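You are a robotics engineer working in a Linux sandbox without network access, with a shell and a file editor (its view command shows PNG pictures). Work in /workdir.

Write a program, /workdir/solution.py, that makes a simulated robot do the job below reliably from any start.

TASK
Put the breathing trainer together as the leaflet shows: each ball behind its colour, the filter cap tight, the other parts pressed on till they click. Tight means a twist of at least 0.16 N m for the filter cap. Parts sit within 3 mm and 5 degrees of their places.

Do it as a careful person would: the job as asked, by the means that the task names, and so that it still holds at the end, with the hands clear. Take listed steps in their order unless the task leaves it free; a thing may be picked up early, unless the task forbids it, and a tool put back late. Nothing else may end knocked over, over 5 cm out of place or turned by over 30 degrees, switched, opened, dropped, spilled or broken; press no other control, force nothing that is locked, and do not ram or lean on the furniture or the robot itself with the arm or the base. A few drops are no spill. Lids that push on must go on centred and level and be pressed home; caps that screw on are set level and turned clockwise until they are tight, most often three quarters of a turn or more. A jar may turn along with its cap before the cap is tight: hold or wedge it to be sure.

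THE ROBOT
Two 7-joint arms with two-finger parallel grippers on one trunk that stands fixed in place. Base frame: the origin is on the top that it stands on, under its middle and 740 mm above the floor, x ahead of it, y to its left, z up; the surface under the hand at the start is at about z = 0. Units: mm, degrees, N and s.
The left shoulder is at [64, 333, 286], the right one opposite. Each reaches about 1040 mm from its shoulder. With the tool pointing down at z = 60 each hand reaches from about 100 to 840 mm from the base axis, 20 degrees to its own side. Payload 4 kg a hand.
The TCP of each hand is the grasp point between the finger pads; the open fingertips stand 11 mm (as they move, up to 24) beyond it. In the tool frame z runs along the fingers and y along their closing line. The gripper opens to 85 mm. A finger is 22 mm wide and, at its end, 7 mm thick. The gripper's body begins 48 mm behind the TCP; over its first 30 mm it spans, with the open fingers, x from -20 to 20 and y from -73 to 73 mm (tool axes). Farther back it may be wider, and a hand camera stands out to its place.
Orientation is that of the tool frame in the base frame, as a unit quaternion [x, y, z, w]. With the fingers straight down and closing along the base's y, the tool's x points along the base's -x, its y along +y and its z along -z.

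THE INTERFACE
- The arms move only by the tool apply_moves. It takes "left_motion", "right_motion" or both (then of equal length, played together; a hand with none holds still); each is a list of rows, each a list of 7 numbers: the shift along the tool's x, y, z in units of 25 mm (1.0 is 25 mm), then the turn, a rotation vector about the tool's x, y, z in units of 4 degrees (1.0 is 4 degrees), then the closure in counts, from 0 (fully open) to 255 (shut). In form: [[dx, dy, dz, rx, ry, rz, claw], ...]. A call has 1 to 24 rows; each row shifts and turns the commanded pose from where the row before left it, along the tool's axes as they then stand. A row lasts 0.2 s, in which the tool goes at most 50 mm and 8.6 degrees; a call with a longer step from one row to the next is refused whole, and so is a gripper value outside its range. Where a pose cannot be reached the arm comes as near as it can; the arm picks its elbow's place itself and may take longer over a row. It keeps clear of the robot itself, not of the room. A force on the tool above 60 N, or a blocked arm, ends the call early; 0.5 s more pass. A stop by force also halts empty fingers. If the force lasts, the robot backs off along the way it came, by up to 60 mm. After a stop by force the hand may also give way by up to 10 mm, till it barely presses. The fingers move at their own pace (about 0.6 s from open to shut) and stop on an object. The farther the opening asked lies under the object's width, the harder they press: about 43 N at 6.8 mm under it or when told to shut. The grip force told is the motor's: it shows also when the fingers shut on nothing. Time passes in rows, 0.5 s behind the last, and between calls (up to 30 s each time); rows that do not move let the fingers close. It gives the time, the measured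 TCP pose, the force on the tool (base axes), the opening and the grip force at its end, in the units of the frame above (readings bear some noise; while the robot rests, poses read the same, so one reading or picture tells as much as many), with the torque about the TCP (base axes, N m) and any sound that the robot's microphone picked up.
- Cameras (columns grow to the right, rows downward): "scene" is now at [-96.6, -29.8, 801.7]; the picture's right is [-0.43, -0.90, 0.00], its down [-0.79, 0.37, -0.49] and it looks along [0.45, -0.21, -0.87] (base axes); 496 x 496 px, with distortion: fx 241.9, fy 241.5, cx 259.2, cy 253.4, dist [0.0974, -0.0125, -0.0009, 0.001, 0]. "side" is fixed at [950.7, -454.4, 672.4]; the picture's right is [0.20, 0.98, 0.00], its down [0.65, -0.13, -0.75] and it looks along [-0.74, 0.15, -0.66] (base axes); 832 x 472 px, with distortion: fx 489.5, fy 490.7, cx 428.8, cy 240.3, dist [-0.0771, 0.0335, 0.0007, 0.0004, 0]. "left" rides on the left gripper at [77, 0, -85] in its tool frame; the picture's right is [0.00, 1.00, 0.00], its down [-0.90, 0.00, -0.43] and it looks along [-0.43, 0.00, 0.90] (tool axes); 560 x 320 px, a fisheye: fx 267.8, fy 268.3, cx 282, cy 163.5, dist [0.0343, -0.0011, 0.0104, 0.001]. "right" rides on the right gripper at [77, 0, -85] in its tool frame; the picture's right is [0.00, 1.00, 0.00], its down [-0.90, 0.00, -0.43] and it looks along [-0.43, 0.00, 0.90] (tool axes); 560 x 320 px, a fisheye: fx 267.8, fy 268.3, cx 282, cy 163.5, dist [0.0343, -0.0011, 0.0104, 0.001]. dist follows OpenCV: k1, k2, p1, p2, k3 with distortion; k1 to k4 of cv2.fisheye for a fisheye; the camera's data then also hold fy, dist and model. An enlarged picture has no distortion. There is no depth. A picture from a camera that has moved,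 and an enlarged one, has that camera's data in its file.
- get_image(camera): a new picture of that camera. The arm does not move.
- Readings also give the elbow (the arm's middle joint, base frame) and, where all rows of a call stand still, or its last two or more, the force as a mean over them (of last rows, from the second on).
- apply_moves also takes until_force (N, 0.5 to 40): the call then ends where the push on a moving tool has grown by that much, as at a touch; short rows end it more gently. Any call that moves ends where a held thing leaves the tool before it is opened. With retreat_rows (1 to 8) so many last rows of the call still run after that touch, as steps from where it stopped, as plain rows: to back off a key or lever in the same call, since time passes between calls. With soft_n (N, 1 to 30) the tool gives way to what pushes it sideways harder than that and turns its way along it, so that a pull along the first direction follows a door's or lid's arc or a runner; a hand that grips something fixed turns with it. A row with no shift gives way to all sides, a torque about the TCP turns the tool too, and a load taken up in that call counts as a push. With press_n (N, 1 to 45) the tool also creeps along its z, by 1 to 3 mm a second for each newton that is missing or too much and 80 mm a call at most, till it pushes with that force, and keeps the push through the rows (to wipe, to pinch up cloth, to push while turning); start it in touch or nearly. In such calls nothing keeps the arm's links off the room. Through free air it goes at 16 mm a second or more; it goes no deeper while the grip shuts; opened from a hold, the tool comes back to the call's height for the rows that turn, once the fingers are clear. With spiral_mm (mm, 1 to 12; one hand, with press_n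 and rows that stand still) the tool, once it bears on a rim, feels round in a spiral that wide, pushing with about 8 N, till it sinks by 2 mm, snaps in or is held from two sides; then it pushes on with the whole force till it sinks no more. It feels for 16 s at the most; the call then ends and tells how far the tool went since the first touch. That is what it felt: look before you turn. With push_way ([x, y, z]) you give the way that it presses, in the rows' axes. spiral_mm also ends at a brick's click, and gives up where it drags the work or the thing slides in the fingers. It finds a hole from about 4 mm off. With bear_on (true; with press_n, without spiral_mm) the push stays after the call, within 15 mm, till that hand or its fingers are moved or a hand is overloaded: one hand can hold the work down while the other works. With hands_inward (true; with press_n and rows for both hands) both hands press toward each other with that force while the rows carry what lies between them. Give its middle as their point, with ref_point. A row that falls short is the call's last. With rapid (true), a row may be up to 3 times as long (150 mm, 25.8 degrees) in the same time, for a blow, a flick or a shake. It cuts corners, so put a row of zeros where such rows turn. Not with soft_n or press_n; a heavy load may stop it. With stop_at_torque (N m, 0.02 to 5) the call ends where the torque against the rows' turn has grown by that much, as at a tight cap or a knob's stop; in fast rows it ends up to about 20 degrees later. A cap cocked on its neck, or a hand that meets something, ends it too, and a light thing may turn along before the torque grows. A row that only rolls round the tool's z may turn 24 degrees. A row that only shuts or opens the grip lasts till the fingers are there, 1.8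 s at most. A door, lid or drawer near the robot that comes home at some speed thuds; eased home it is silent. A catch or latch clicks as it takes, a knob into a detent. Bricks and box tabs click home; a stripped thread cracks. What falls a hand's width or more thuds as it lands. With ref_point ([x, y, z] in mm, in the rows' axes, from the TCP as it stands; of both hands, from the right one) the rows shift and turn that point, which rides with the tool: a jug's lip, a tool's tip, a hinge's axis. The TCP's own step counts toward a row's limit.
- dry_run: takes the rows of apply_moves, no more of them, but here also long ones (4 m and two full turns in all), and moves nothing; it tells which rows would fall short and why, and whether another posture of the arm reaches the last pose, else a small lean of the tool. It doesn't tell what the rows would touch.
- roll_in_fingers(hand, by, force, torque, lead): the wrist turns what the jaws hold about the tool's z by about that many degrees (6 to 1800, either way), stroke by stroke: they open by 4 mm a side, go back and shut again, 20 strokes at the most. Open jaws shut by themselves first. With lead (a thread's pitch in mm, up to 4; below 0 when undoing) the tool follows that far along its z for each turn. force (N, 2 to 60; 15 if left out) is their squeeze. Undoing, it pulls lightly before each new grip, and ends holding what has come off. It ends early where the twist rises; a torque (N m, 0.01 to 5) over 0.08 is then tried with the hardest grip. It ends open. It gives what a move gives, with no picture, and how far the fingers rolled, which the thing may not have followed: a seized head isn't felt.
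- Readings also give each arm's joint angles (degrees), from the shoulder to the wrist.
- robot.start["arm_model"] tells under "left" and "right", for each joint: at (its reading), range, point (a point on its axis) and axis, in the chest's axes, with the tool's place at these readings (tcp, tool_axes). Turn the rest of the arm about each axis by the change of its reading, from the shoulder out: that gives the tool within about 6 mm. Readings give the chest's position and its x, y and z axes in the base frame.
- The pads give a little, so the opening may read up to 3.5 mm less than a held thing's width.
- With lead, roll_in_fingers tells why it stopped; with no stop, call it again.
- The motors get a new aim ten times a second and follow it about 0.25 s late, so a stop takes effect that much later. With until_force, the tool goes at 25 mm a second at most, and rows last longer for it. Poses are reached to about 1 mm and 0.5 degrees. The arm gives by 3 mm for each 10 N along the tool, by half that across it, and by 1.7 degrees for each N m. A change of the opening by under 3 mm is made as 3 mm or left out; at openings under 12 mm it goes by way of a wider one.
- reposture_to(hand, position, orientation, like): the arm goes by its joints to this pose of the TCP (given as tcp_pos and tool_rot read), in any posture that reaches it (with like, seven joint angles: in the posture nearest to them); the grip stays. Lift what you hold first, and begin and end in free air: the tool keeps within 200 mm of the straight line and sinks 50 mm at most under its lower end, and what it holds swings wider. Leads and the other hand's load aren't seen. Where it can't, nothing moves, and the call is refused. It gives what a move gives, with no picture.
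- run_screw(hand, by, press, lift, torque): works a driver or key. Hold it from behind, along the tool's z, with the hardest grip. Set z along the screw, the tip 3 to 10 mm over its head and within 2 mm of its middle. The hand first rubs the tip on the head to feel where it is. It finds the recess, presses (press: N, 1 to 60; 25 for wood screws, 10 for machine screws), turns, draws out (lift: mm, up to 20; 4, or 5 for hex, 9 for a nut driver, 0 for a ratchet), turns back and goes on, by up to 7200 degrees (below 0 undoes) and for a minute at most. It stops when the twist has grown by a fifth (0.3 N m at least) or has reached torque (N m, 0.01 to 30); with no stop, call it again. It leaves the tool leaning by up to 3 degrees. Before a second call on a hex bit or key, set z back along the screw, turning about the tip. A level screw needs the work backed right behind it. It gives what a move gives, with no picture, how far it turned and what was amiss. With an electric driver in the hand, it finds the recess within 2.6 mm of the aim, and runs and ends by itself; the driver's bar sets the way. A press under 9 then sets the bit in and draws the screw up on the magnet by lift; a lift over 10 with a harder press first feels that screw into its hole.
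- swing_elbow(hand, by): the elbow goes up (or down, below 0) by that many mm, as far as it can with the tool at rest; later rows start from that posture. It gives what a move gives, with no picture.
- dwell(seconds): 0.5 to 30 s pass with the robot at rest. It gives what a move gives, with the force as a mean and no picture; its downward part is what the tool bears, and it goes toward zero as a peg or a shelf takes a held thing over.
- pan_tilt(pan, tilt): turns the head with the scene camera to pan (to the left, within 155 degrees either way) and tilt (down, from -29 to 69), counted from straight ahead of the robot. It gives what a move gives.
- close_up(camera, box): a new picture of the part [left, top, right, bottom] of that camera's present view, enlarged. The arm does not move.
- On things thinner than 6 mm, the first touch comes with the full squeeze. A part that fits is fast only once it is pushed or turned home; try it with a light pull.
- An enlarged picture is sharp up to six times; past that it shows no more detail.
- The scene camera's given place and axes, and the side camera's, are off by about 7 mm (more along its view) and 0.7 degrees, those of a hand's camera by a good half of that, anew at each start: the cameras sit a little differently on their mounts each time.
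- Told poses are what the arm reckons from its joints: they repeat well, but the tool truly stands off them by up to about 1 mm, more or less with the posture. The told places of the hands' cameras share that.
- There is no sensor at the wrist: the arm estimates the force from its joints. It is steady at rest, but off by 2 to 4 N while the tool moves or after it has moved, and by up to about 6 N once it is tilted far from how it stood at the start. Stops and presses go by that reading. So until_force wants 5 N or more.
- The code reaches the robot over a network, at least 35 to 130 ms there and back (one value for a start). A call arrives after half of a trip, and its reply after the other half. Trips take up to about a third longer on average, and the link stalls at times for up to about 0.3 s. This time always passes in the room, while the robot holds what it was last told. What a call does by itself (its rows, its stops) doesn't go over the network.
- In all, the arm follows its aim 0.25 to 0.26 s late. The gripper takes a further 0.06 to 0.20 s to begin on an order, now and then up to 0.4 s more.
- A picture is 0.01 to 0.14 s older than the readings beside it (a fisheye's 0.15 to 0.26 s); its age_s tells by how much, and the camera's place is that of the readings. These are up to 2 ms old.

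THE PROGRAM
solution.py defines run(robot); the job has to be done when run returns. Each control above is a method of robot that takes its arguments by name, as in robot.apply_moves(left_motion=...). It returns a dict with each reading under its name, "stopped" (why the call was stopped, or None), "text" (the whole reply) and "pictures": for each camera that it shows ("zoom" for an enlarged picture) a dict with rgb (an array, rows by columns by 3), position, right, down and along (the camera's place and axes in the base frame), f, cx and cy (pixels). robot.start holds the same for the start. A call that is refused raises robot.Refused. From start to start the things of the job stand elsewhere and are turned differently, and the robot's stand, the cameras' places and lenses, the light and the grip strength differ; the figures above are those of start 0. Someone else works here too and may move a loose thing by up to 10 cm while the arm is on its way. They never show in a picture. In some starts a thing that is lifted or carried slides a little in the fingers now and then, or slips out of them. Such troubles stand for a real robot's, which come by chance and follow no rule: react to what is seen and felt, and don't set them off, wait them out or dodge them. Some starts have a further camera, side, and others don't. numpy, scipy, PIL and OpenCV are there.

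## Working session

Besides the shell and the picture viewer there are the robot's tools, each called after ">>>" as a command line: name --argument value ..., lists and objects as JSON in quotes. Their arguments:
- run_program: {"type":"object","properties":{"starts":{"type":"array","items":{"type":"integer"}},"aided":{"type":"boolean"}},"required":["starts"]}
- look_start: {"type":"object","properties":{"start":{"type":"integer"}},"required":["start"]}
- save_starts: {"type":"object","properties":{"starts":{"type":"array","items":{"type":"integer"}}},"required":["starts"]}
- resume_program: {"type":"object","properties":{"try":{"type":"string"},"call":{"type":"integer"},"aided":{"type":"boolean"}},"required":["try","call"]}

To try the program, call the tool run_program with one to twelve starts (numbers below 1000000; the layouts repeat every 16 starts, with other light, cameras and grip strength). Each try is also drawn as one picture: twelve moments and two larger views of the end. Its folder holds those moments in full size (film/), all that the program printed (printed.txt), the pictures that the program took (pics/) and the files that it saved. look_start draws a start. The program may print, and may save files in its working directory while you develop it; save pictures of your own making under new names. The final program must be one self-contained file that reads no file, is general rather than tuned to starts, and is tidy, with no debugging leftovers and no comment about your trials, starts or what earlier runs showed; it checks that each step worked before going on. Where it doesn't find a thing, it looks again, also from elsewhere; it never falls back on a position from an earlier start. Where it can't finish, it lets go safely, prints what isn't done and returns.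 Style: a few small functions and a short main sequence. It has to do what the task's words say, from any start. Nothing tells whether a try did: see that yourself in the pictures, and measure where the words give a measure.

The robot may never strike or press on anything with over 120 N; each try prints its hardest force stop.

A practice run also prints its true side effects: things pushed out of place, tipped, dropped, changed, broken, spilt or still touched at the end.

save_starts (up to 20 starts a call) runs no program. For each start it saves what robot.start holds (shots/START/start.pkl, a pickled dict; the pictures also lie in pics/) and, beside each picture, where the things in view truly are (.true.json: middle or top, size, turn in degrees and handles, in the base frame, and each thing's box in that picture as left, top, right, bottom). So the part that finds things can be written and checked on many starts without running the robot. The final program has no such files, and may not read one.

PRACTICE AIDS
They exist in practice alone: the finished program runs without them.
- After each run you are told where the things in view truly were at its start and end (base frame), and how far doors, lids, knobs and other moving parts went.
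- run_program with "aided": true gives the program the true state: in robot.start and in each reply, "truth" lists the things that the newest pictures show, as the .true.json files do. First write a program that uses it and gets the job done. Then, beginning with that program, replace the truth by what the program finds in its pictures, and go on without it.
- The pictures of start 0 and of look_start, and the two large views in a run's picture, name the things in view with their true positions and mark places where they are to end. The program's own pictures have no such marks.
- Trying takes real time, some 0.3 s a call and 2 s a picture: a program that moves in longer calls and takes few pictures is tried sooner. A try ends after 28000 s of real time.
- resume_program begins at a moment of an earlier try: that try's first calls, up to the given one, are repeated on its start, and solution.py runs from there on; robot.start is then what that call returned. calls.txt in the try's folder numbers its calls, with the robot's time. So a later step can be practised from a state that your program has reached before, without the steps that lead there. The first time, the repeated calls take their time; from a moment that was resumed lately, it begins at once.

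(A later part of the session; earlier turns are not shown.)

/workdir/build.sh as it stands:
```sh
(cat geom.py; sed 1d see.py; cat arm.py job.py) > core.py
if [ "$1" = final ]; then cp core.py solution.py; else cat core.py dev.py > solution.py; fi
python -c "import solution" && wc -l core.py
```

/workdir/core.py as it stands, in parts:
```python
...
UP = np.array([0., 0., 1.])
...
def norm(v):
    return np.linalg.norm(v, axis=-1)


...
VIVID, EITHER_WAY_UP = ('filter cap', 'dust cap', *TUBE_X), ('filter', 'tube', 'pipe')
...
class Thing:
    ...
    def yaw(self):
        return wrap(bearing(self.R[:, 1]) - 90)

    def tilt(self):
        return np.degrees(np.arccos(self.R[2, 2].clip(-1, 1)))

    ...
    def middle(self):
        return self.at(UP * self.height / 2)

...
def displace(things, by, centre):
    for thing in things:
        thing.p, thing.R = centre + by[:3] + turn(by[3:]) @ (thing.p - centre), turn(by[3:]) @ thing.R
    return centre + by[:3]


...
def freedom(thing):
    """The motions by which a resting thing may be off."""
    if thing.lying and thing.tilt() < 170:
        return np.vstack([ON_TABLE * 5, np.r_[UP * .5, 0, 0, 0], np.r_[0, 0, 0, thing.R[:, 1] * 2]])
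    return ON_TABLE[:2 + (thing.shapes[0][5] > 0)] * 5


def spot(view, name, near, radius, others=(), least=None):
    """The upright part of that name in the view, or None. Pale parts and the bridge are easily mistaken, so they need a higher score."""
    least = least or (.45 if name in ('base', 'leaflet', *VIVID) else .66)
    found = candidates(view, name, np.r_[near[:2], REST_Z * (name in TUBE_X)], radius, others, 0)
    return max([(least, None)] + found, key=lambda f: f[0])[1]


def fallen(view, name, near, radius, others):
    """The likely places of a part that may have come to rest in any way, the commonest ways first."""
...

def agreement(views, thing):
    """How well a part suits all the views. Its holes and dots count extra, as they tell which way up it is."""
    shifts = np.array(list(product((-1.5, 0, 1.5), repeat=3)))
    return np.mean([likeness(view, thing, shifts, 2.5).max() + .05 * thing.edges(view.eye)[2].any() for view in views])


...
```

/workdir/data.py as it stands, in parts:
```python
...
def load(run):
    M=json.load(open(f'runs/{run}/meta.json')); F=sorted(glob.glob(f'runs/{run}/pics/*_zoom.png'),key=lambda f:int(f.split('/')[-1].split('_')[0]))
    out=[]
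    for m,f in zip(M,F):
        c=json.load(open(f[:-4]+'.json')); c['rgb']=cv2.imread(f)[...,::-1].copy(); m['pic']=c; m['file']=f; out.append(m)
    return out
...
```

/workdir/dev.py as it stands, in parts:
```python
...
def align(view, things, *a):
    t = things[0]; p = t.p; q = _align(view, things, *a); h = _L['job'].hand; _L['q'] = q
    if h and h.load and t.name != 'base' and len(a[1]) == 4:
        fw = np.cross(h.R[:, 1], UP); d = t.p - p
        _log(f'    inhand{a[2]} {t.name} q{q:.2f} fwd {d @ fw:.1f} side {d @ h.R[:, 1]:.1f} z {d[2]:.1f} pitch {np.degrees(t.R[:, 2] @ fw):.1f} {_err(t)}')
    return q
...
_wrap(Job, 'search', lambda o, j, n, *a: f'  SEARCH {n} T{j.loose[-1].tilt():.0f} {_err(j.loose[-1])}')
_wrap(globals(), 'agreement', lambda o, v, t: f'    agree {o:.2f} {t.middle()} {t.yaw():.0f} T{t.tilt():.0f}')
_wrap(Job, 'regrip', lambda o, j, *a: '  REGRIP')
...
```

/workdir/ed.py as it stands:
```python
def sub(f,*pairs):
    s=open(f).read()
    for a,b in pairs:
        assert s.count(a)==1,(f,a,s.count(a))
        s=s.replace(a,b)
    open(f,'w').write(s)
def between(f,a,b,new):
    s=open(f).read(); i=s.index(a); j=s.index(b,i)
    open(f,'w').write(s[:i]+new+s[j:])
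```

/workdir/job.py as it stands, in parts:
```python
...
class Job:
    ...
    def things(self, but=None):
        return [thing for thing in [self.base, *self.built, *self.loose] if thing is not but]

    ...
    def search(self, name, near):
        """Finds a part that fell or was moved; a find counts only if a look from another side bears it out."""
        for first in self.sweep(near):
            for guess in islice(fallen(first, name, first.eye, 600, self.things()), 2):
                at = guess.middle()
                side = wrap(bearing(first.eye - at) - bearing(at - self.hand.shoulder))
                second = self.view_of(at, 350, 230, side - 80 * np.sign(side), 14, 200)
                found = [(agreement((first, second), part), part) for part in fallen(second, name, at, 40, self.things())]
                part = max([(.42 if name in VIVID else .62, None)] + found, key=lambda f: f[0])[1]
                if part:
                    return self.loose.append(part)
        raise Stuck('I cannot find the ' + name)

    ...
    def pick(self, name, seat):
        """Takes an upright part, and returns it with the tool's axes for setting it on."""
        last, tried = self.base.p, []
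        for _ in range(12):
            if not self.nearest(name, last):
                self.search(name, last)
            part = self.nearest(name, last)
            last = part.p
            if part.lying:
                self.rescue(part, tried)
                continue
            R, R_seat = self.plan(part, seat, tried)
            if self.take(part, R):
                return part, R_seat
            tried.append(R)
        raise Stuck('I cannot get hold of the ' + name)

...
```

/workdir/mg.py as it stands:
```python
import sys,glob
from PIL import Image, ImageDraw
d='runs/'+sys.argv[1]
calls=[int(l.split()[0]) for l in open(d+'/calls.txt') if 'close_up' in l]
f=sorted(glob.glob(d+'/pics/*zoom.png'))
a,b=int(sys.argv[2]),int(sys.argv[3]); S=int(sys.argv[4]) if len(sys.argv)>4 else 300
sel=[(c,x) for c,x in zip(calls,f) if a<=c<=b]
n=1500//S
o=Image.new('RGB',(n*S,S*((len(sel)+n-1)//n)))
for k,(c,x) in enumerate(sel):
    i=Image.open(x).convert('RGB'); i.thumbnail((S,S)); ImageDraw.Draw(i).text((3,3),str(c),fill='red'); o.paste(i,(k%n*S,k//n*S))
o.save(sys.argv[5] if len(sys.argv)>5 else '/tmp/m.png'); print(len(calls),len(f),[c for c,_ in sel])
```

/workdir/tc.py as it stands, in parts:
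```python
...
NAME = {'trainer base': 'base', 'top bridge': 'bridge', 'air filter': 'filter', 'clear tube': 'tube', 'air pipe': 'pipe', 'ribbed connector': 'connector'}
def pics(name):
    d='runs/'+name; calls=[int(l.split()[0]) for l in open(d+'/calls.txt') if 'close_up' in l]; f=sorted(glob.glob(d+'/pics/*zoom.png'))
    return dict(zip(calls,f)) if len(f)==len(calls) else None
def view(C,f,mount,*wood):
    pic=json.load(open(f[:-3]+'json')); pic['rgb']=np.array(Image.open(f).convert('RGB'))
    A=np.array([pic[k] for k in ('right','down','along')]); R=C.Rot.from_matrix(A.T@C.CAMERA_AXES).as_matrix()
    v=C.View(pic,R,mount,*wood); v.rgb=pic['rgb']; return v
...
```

```bash
cd /workdir && f() { awk "/== $2 #$3/,/DROPSUM $2 #$3/" runs/049_start$1/log.txt | grep -av "cand\|^      @\|agree\|until_force=15 *$\|until_force=6" | cut -c1-165 | head -$4; echo; }; f 180 "dust cap" 629 60; f 171 mouthpiece 391 30;  f 172 mouthpiece 419 30
```

```text
== dust cap #629 cpu 252
  plan dust cap H-140 L25 -> H-50 L25 cost 0.1
    #634 conf dust cap 0.98 q0.83 [-43.6 221.8   0. ] 0.0 T0 err[ 0.4 -0.2 -0.5] tilt0
    #637 conf dust cap 0.97 q0.69 [-43.  222.2   0. ] 0.0 T0 err[ 1.   0.2 -0.5] tilt0
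      #639 t1299.1 [ 94.7 197.9 294.9] w 37.6 0.0 F [-1.  -2.5  0.4] Tz 0.03 heard: thud
  DEV DROP [163.  48. 294.]
  TRAVEL MISS [ 94.6 198.1 294.7] [173.6 298.5 185.2] H-50 L25 J[ 37   3 -52 115   7  92  12]
  RESTS [90.0, 219.0, 12.0] [160.  27.  12.] tilt 90
  aim None
  SEARCH dust cap T91 err[ 0.5  0.3 -0.1] tilt90
    #654 conf dust cap 0.93 q0.28 [ 82.6 218.3  12. ] 10.5 T90 err[-0.   0.7 -0. ] tilt90
  take dust cap lying True at [ 90.3 219.8  12. ] held 8 H-79 L30 True
  put [(array([182.6, 112.4,  28.8]), 'H-70 L30')]
  SEARCH dust cap T89 err[1.2 0.2 0.2] tilt90
    #674 conf dust cap 0.46 q0.35 [175. 129.  12.] -69.1 T89 err[-2.3  2.   0.2] tilt90
  take dust cap lying True at [177.7 122.   12.2] held 8 H19 L30 False
    #682 conf dust cap 0.42 q0.43 [175.9 127.8  11.9] -66.6 T90 err[-0.2 -4.  -0. ] tilt90
  take dust cap lying True at [178.8 121.   12. ] held 8 H21 L15 False
    #690 conf dust cap 0.42 q0.34 [179.5 131.5  12. ] -65.8 T89 err[1.6 4.7 0.2] tilt90
  take dust cap lying True at [182.6 124.7  12.2] held 13 H-67 L30 False
    #694 conf dust cap 0.46 q0.33 [174.  127.8  12. ] -66.9 T89 err[-4.   0.9  0.1] tilt90
  take dust cap lying True at [177.  120.9  12.1] held 13 H-66 L15 False
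    #698 conf dust cap 0.51 q0.34 [177.3 130.1  12. ] -67.9 T89 err[-0.8  3.2  0.2] tilt90
  take dust cap lying True at [180.2 123.2  12.2] held 8 H-157 L15 False
    #706 conf dust cap 0.28 q0.46 [174.  134.1  12. ] -67.5 T88 err[-2.1  2.2  0.3] tilt90
  take dust cap lying True at [176.9 127.2  12.3] held 8 H-158 L-20 False
    #710 conf dust cap 0.41 q0.35 [177.8 136.2  12. ] -66.8 T88 err[1.8 4.3 0.4] tilt90
  take dust cap lying True at [180.8 129.3  12.4] held 13 H-68 L30 False
    #714 conf dust cap 0.57 q0.38 [178.8 132.9  12. ] -66.2 T89 err[2.8 1.  0.1] tilt90
  take dust cap lying True at [181.8 126.   12.1] held 14 H-67 L0 True
  put [(array([306.3, 152.3,  25.8]), 'H20 L2')]
  SEARCH dust cap T89 err[-0.8  1.1  0.1] tilt90
    #733 conf dust cap 0.52 q0.37 [300.  150.1  11.8] -146.8 T90 err[-1.3 -2.  -0.1] tilt90
  take dust cap lying True at [293.7 146.1  11.9] held 13 H-146 L40 True
  put [(array([482.7, 435.3,  23.5]), 'H-100 L-49')]
  SEARCH dust cap T87 err[-1.2  0.1  0.5] tilt90
    #753 conf dust cap 0.87 q0.47 [483.8 413.8  12. ] 166.2 T85 err[-1.4  0.6  0.6] tilt90
  take dust cap lying True at [476.9 415.5  12.6] held 8 H75 L15 True
  put [(array([424.3, 330.2,  27.9]), 'H-10 L15')]
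  SEARCH dust cap T89 err[-0.4  0.   0.1] tilt90
    #772 conf dust cap 0.96 q0.70 [422.2 336.8  11.7] -100.9 T90 err[-0.2  1.5 -0.3] tilt90
  take dust cap lying True at [421.2 329.4  11.7] held 13 H-102 L40 True
  put [(array([482.7, 435.3,  23.5]), 'H-100 L-49')]
  SEARCH dust cap T0 err[-0.9  0.2 -0.5] tilt0
  STUCK I cannot get hold of the dust cap
DROPSUM dust cap #629-790 from [163.  48. 294.] rests [160.  27.  12.] tilt 90 -> I cannot get hold of the dust cap

== mouthpiece #391 cpu 76
  plan mouthpiece H-40 L5 -> H46 L5 cost 0.1
    #395 conf mouthpiece 0.94 q0.70 [ 251.6 -520.1    0. ] 0.0 T0 err[-0.4  0.9  0.2] tilt0
    #398 conf mouthpiece 0.86 q0.68 [ 251.5 -520.5    0. ] 0.0 T0 err[-0.5  0.5  0.2] tilt0
      #400 t716.0 [ 318.7 -468.   214.5] w 32.3 0.1 F [ 0.1  0.8 -0.2] Tz 0.11 heard: thud
      #401 t717.2 [ 318.6 -468.   214.4] w 10.4 0.0 F [ 0.   0.8 -0.2] Tz 0.12 heard: thud
  DEV DROP [ 66. -85. 214.]
  TRAVEL MISS [ 318.6 -468.   214.4] [ 353.7 -421.5  181.9] H46 L5 J[ -8  13  27 113  -8  67  41]
  RESTS [154.0, -787.0, -726.0] [ 171. -428. -726.] tilt 83
  aim None
  SEARCH mouthpiece T126 err[491.  480.5 747.2] tilt83
    #489 conf mouthpiece 0.35 q0.20 [ 662.  -289.2   31.3] -132.8 T127 err[498.7 487.7 746.9] tilt83
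  take mouthpiece lying True at [ 652.7 -299.3   20.9] held 17 H46 L-20 False
  SEARCH mouthpiece T0 err[480.4 492.1 743.2] tilt83
  plan mouthpiece H-70 L0 -> H56 L0 cost 0.7
    #516 conf mouthpiece 0.40 q0.31 [ 635.2 -298.1    0. ] 0.0 T0 err[481.2 488.9 743.2] tilt83
    #519 conf mouthpiece 0.14 q0.22 [ 638.3 -294.6    0. ] 0.0 T0 err[484.3 492.4 743.2] tilt83
  take mouthpiece lying False at [ 638.3 -294.6   17.2] held 17 H-70 L0 False
      #635 t2347.7 [-147.6   80.8  368.8] w 34.4 0.1 F [1.9 1.4 0.8] Tz -0.2 right hand out of reach, approached as far as the arm can: row 4 (row 4: the arm would m
  TRAVEL MISS [-11.2 146.8 378. ] [-232.5   92.4  365.9] H-150 L14 J[ 74  28 -36  62   7  94 -90]
  UNTWIST
      #640 t2368.5 [-120.9  101.2  369.6] w 34.4 0.0 F [-0.5  0.8  1.1] Tz -0.04 right hand out of reach, approached as far as the arm can: row 7 (row 7: the arm wou
  TRAVEL MISS [208.9 -70.2 381. ] [-232.5   92.4  365.9] H-150 L14 J[ 20   8 -46  88   5  95  -6]
  STUCK I cannot find the mouthpiece
DROPSUM mouthpiece #391-645 from [ 66. -85. 214.] rests [ 171. -428. -726.] tilt 83 -> I cannot find the mouthpiece

== mouthpiece #419 cpu 92
  plan mouthpiece H-40 L5 -> H62 L5 cost 0.2
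    #423 conf mouthpiece 0.95 q0.71 [ 265.8 -480.     0. ] 0.0 T0 err[-0.2  0.   0.2] tilt0
    #426 conf mouthpiece 0.81 q0.65 [ 265.5 -479.5    0. ] 0.0 T0 err[-0.5  0.5  0.2] tilt0
      #428 t775.9 [ 289.  -430.6  213.5] w 31.6 0.1 F [ 1.3 -1.   1.1] Tz -0.08 heard: thud, thud
      #429 t777.2 [ 289.3 -430.5  213.8] w 9.2 0.0 F [ 0.5 -0.2  0.9] Tz -0.06 heard: thud
  DEV DROP [ 75. -94. 213.]
  TRAVEL MISS [ 289.3 -430.5  213.8] [ 306.8 -361.8  181.7] H62 L5 J[-14   6   2 121   8  63   6]
  RESTS [-160.0, -669.0, -723.0] [-208. -517. -723.] tilt 180
  aim None
  UNTWIST
  SEARCH mouthpiece T125 err[779.5 275.4 744.5] tilt180
    #535 conf mouthpiece 0.33 q0.26 [ 634.3 -378.3   31.3] -136.4 T124 err[784.  280.9 744.6] tilt180
  take mouthpiece lying True at [ 624.  -388.1   21.6] held 17 H45 L-20 False
  SEARCH mouthpiece T125 err[779.2 275.8 744.5] tilt180
    #570 conf mouthpiece 0.53 q0.32 [ 629.6 -382.7   31.3] -132.7 T124 err[779.9 275.7 744.7] tilt180
  take mouthpiece lying True at [ 619.9 -393.3   21.7] held 17 H-136 L15 False
    #578 conf mouthpiece 0.08 q0.26 [ 626.7 -385.5   31.3] -130.8 T125 err[777.5 272.9 744.3] tilt180
  take mouthpiece lying True at [ 617.5 -396.1   21.3] held 17 H-133 L30 False
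      #687 t2566.4 [-100.6   84.3  389.9] w 44.5 0.1 F [-0.7  1.6  0.1] Tz -0.02 right hand out of reach, approached as far as the arm can: row 17 (row 17: the arm w
  TRAVEL MISS [-11.  142.3 389.7] [-232.5   92.4  365.9] H-150 L14 J[ -67  -29 -135   60  -28  102  -62]
  UNTWIST
      #691 t2585.9 [-121.8  101.8  368.8] w 44.5 0.0 F [0.4 0.5 0.9] Tz -0.11 right hand out of reach, approached as far as the arm can: row 7 (row 7: the arm would 
  TRAVEL MISS [211.2 -69.4 379.7] [-232.5   92.4  365.9] H-150 L14 J[ 23   8 -43  87   5  96  -6]
  STUCK I cannot find the mouthpiece
DROPSUM mouthpiece #419-696 from [ 75. -94. 213.] rests [-208. -517. -723.] tilt 180 -> I cannot find the mouthpiece
```

```bash
cd /workdir && python mg.py 049_start180 666 753 250 m.png; grep -a "cand leaflet" runs/049_*/log.txt | cut -c1-120; sed -n '676,678p;684,686p' runs/049_start180/calls.txt | cut -c1-200
```

```text
123 123 [669, 674, 682, 690, 694, 698, 706, 710, 714, 725, 729, 733, 745, 749, 753]
runs/049_start170/log.txt:    #1 cand leaflet 0.81 [ 337.7 -148.7    0. ] -43 T63 err[ -55.3  -65.7 -133. ] tilt0
runs/049_start171/log.txt:    #1 cand leaflet 0.51 [ 494.9 -183.7    0. ] -32 T63 err[ -40.1  -63.7 -133. ] tilt0
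runs/049_start172/log.txt:    #1 cand leaflet 0.52 [ 493. -247.    0.] -41 T63 err[ -31.  -48. -133.] tilt0
runs/049_start173/log.txt:    #1 cand leaflet 0.66 [ 429.2 -206.9    0. ] -50 T63 err[ -69.8  -53.9 -133. ] tilt0
runs/049_start174/log.txt:    #1 cand leaflet 0.68 [ 446.7 -205.2    0. ] -44 T63 err[ -48.3  -57.2 -133. ] tilt0
runs/049_start180/log.txt:    #1 cand leaflet 0.62 [423.3 123.4   0. ] -127 T63 err[ -48.7   60.4 -133. ] tilt0
676 1363.9 s apply_moves
677 1365.1 s apply_moves
678 1366.2 s apply_moves
684 1379.5 s apply_moves
685 1380.8 s apply_moves
686 1381.8 s apply_moves
```

View /workdir/m.png

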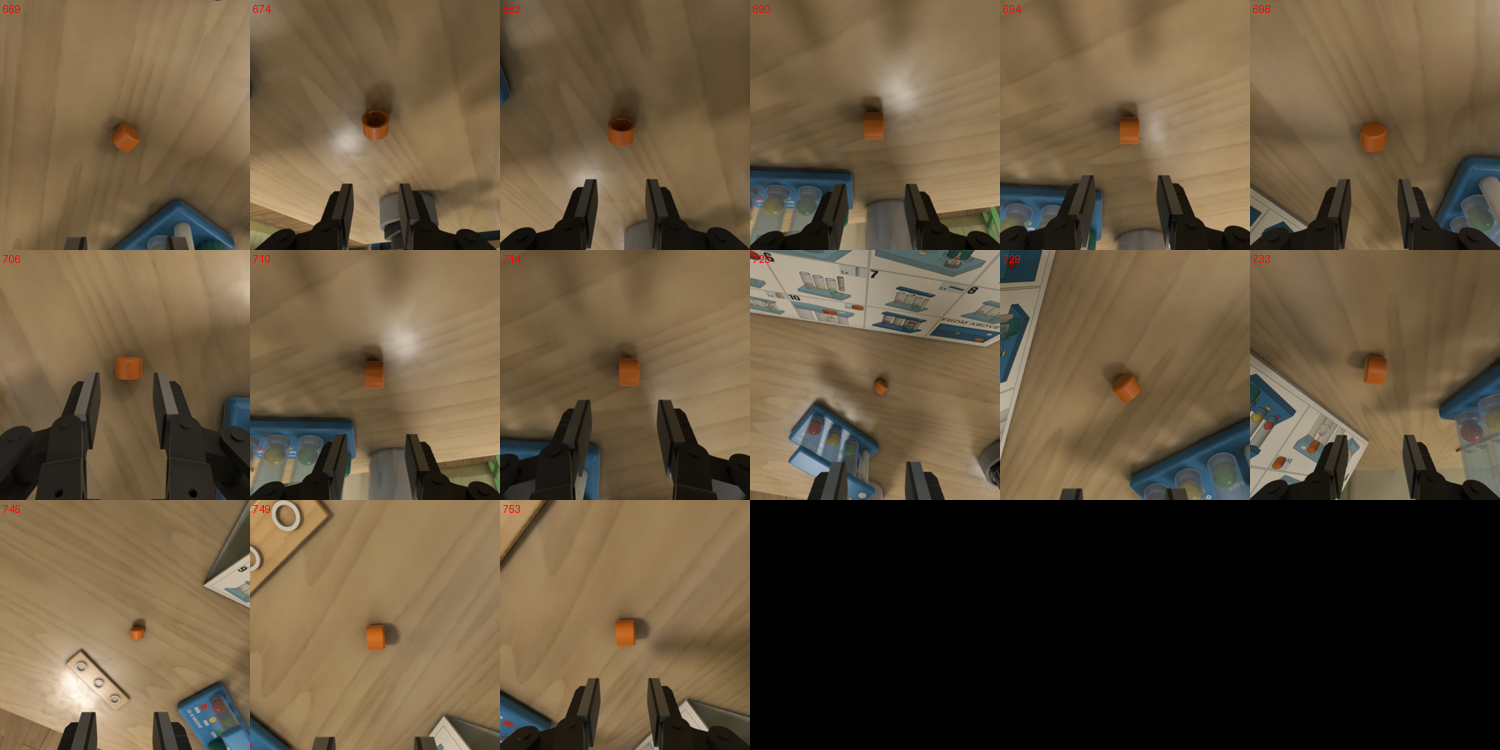

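```bash
cd /workdir && python - <<'E'
import glob,re,numpy as np,collections
S=collections.defaultdict(list); K=collections.defaultdict(list)
for f in sorted(glob.glob('runs/04[6789]_*/log.txt')):
    best=0; conf=None; views=0
    for l in open(f,errors='ignore'):
        if l.startswith('      @'): best=0
        m=re.match(r'\s+agree (\S+)',l)
        if m: best=max(best,float(m[1]))
        m=re.match(r'\s+SEARCH (.*) T(\d+) err\[(.*)\] tilt(\d+)',l)
        if m:
            e=np.linalg.norm(np.array(m[3].split(),float)); S[m[1].split()[-1] if 'ball' in m[1] else m[1], 'ok' if e<6 else 'off' if e<30 else 'FALSE'].append(best)
        m=re.match(r'\s+#\d+ conf (\D+) (\S+) q(\S+)',l)
        if m: conf=float(m[2])
        m=re.match(r'\s+take (.*) lying True .* (True|False)$',l)
        if m: K[m[1],m[2]].append(conf)
for k in sorted(S): print(k,len(S[k]),sorted(S[k])[:8])
for k in sorted(K): print(k,len(K[k]),sorted(K[k])[:10])
E
```

```text
('ball', 'ok') 12 [0.72, 0.86, 0.88, 0.91, 0.92, 0.93, 0.93, 0.93]
('bridge', 'ok') 20 [0.89, 0.91, 0.92, 0.92, 0.92, 0.92, 0.95, 0.97]
('connector', 'ok') 25 [0.74, 0.86, 0.88, 0.89, 0.9, 0.91, 0.92, 0.92]
('dust cap', 'ok') 51 [0.67, 0.74, 0.77, 0.78, 0.79, 0.82, 0.83, 0.88]
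('filter', 'ok') 43 [0.62, 0.75, 0.75, 0.78, 0.78, 0.78, 0.8, 0.81]
('filter cap', 'off') 1 [0.76]
('filter cap', 'ok') 19 [0.76, 0.93, 0.93, 0.94, 0.94, 0.95, 0.95, 0.95]
('mouthpiece', 'FALSE') 4 [0.64, 0.64, 0.66, 0.71]
('mouthpiece', 'off') 1 [0.7]
('mouthpiece', 'ok') 34 [0.74, 0.84, 0.84, 0.86, 0.86, 0.87, 0.87, 0.89]
('pipe', 'ok') 25 [0.7, 0.83, 0.83, 0.83, 0.87, 0.87, 0.89, 0.89]
('tube', 'off') 3 [0.63, 0.84, 0.85]
('tube', 'ok') 39 [0.77, 0.77, 0.78, 0.79, 0.8, 0.81, 0.82, 0.83]
('bridge', 'False') 3 [0.32, 0.92, 0.96]
('bridge', 'True') 20 [0.84, 0.85, 0.86, 0.92, 0.92, 0.93, 0.93, 0.93, 0.94, 0.95]
('connector', 'True') 15 [0.79, 0.83, 0.83, 0.84, 0.85, 0.86, 0.86, 0.88, 0.89, 0.9]
('dust cap', 'False') 10 [0.28, 0.41, 0.42, 0.42, 0.46, 0.46, 0.51, 0.95, 0.96, 0.97]
('dust cap', 'True') 53 [0.52, 0.57, 0.87, 0.87, 0.89, 0.9, 0.91, 0.91, 0.93, 0.93]
('filter', 'True') 19 [0.22, 0.34, 0.36, 0.39, 0.45, 0.47, 0.49, 0.59, 0.61, 0.72]
('filter cap', 'False') 1 [0.55]
('filter cap', 'True') 12 [0.61, 0.74, 0.84, 0.88, 0.88, 0.88, 0.88, 0.9, 0.95, 0.95]
('mouthpiece', 'False') 7 [0.04, 0.06, 0.08, 0.21, 0.33, 0.35, 0.53]
('mouthpiece', 'True') 29 [0.52, 0.57, 0.6, 0.63, 0.65, 0.66, 0.72, 0.72, 0.74, 0.77]
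('pipe', 'True') 14 [0.53, 0.66, 0.71, 0.71, 0.81, 0.81, 0.82, 0.86, 0.9, 0.94]
('tube', 'False') 2 [0.86, 0.94]
('tube', 'True') 21 [0.76, 0.8, 0.87, 0.91, 0.96, 0.97, 0.98, 0.99, 0.99, 0.99]
```

```bash
cd /workdir && python - <<'E'
from ed import *
sub('see.py',('''def agreement(views, thing):''','''def turnings(view, thing, others):
    """A part as it was seen and, as one that lies on its side is easily seen the wrong way round, turned on the spot."""
    yield thing
    for by in range(45, 360, 45) if 10 < thing.tilt() < 170 else ():
        turned = copy(thing)
        displace([turned], np.r_[0, 0, 0, UP * by], thing.middle())
        align(view, [turned], others, freedom(turned), 5)
        yield turned


def agreement(views, thing):'''))
sub('job.py',("""                found = [(agreement((first, second), part), part) for part in fallen(second, name, at, 40, self.things())]
                part = max([(.42 if name in VIVID else .62, None)] + found, key=lambda f: f[0])[1]
""","""                found = [(agreement((first, second), part), part)
                         for seen in fallen(second, name, at, 40, self.things()) for part in turnings(second, seen, self.things())]
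                part = likeliest(found, .42 if name in VIVID else .66)
"""),("        for _ in range(12):\n","        for _ in range(16):\n"))
sub('see.py',("""    return max([(least, None)] + found, key=lambda f: f[0])[1]
""","""    return likeliest(found, least)
"""),('''def spot(view, name,''','''def likeliest(found, least):
    return max([(least, None)] + found, key=lambda scored: scored[0])[1]


def spot(view, name,'''))
sub('dev.py',("lambda o, v, t: f'    agree","lambda o, v, t: o > .6 and f'    agree"))
E
sh build.sh
cat > ts.py <<'E'
"""offline: the second look of search, on recorded pairs of views"""
import re,time
from tc import *
import core as C
def jobs(name):
    out=[]; n=0
    for l in open(f'runs/{name}/log.txt',errors='ignore'):
        m=re.search(r'#(\d+) cand',l)
        if m: n=int(m[1])
        m=re.match(r'\s+SEARCH (.*) T(\d+) err\[(.*)\] tilt(\d+)',l)
        if m and m[1] in ('dust cap','filter','mouthpiece','connector'): out.append((name,n,m[1]))
    return out
def one(a):
    name,n,tag=a; meta=json.load(open(f'runs/{name}/meta.json')); F=pics(name); m=np.array(meta[-1]['mount'])
    wood=C.WOOD+np.median([np.median(view(C,F[e['n']],m).colours,(0,1)) for e in meta[1:6]],0)
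    e=[e for e in meta if e['n']==n][0]; v2=view(C,F[n],m,wood)
    v1=view(C,F[[x['n'] for x in meta if x['n']<n and x['p'] and x['p'][2]>340][-1]],m,wood)
    u=[u for u in e['truth'] if NAME.get(u['name'],u['name'])==tag][0]; c=np.array(u['centre'])
    if not 0<c[2]<26: return ''
    t0=time.process_time(); S=list(C.fallen(v2,tag,c+[2,1,0],20,[]))
    if not S: return f'{a} none'
    r=[]
    for parts in (S,[p for s in S for p in C.turnings(v2,s,[])]):
        s,t=max([(C.agreement((v1,v2),p),p) for p in parts],key=lambda f:f[0]); r.append((s,t))
    (s0,a0),(s1,a1)=r
    if np.abs(a0.R[:,2]-a1.R[:,2]).max()<.15 and abs(a1.tilt()-u['tilt'])%180<15: return ''
    return f"{name} {n} {tag} true T{u['tilt']} | {s0:.2f} T{a0.tilt():.0f} y{a0.yaw():.0f} | {s1:.2f} T{a1.tilt():.0f} y{a1.yaw():.0f} err {C.norm(a1.middle()-c):.1f} {time.process_time()-t0:.0f}s\n"
if __name__=='__main__':
    J=[j for d in sorted(glob.glob('runs/04[789]*')) for j in jobs(d[5:])]; print(len(J))
    for r in Pool(2).imap(one,J): print(r,end='',flush=True)
E
time python ts.py 2>&1 | tail -50
```

```text
1185 core.py
144
047_start156 536 mouthpiece true T106 | 0.69 T124 y107 | 0.69 T124 y107 err 8.1 1s
048_start163 104 filter true T90 | 0.87 T91 y40 | 0.88 T91 y-141 err 0.7 0s
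048_start163 708 dust cap true T90 | 0.67 T90 y20 | 0.73 T90 y-160 err 0.8 0s
('048_start164', 85, 'filter') none('048_start164', 106, 'filter') none('048_start164', 140, 'filter') none('048_start164', 710, 'connector') none('048_start164', 730, 'connector') none('048_start164', 751, 'connector') none('048_start164', 809, 'mouthpiece') none('048_start164', 829, 'mouthpiece') none('048_start164', 848, 'mouthpiece') none('048_start164', 867, 'mouthpiece') none048_start165 151 filter true T90 | 0.88 T89 y173 | 0.89 T90 y-7 err 0.5 0s
048_start165 170 filter true T90 | 0.91 T90 y-119 | 0.91 T89 y61 err 0.2 0s
048_start166 874 dust cap true T180 | 0.77 T180 y0 | 0.78 T90 y97 err 4.6 0s
048_start167 64 filter true T90 | 0.83 T91 y-169 | 0.83 T90 y11 err 0.4 0s
048_start168 150 filter true T90 | 0.87 T91 y-150 | 0.88 T91 y29 err 0.4 0s
048_start169 549 dust cap true T90 | 0.94 T88 y-138 | 0.95 T89 y40 err 0.6 0s
048_start169 606 dust cap true T90 | 0.94 T89 y37 | 0.95 T91 y-141 err 0.8 0s
048_start169 665 dust cap true T90 | 0.87 T90 y-106 | 0.95 T91 y78 err 0.6 0s
049_start170 554 mouthpiece true T83 | 0.72 T54 y-95 | 0.72 T54 y-95 err 7.7 2s
049_start170 637 dust cap true T90 | 0.92 T91 y-97 | 0.93 T92 y83 err 1.0 0s
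049_start170 679 dust cap true T90 | 0.72 T180 y0 | 0.93 T92 y80 err 0.8 0s
049_start171 76 filter true T90 | 0.89 T92 y-59 | 0.90 T91 y120 err 1.0 0s
real	0m47.003s
user	1m28.581s
sys	0m2.855s
```

```bash
cd /workdir && sh build.sh final && mkdir -p bak50 && cp geom.py see.py arm.py job.py dev.py solution.py bak50/ && python -m pyflakes solution.py 2>/dev/null; awk 'length>140' solution.py | wc -l; grep -n "open(\|truth\|_log\|print" solution.py
```

```text
1185 core.py
3
1183:        print(f'Stopped: {why}. Not done: ' + ', '.join(name for name, _ in left))
```

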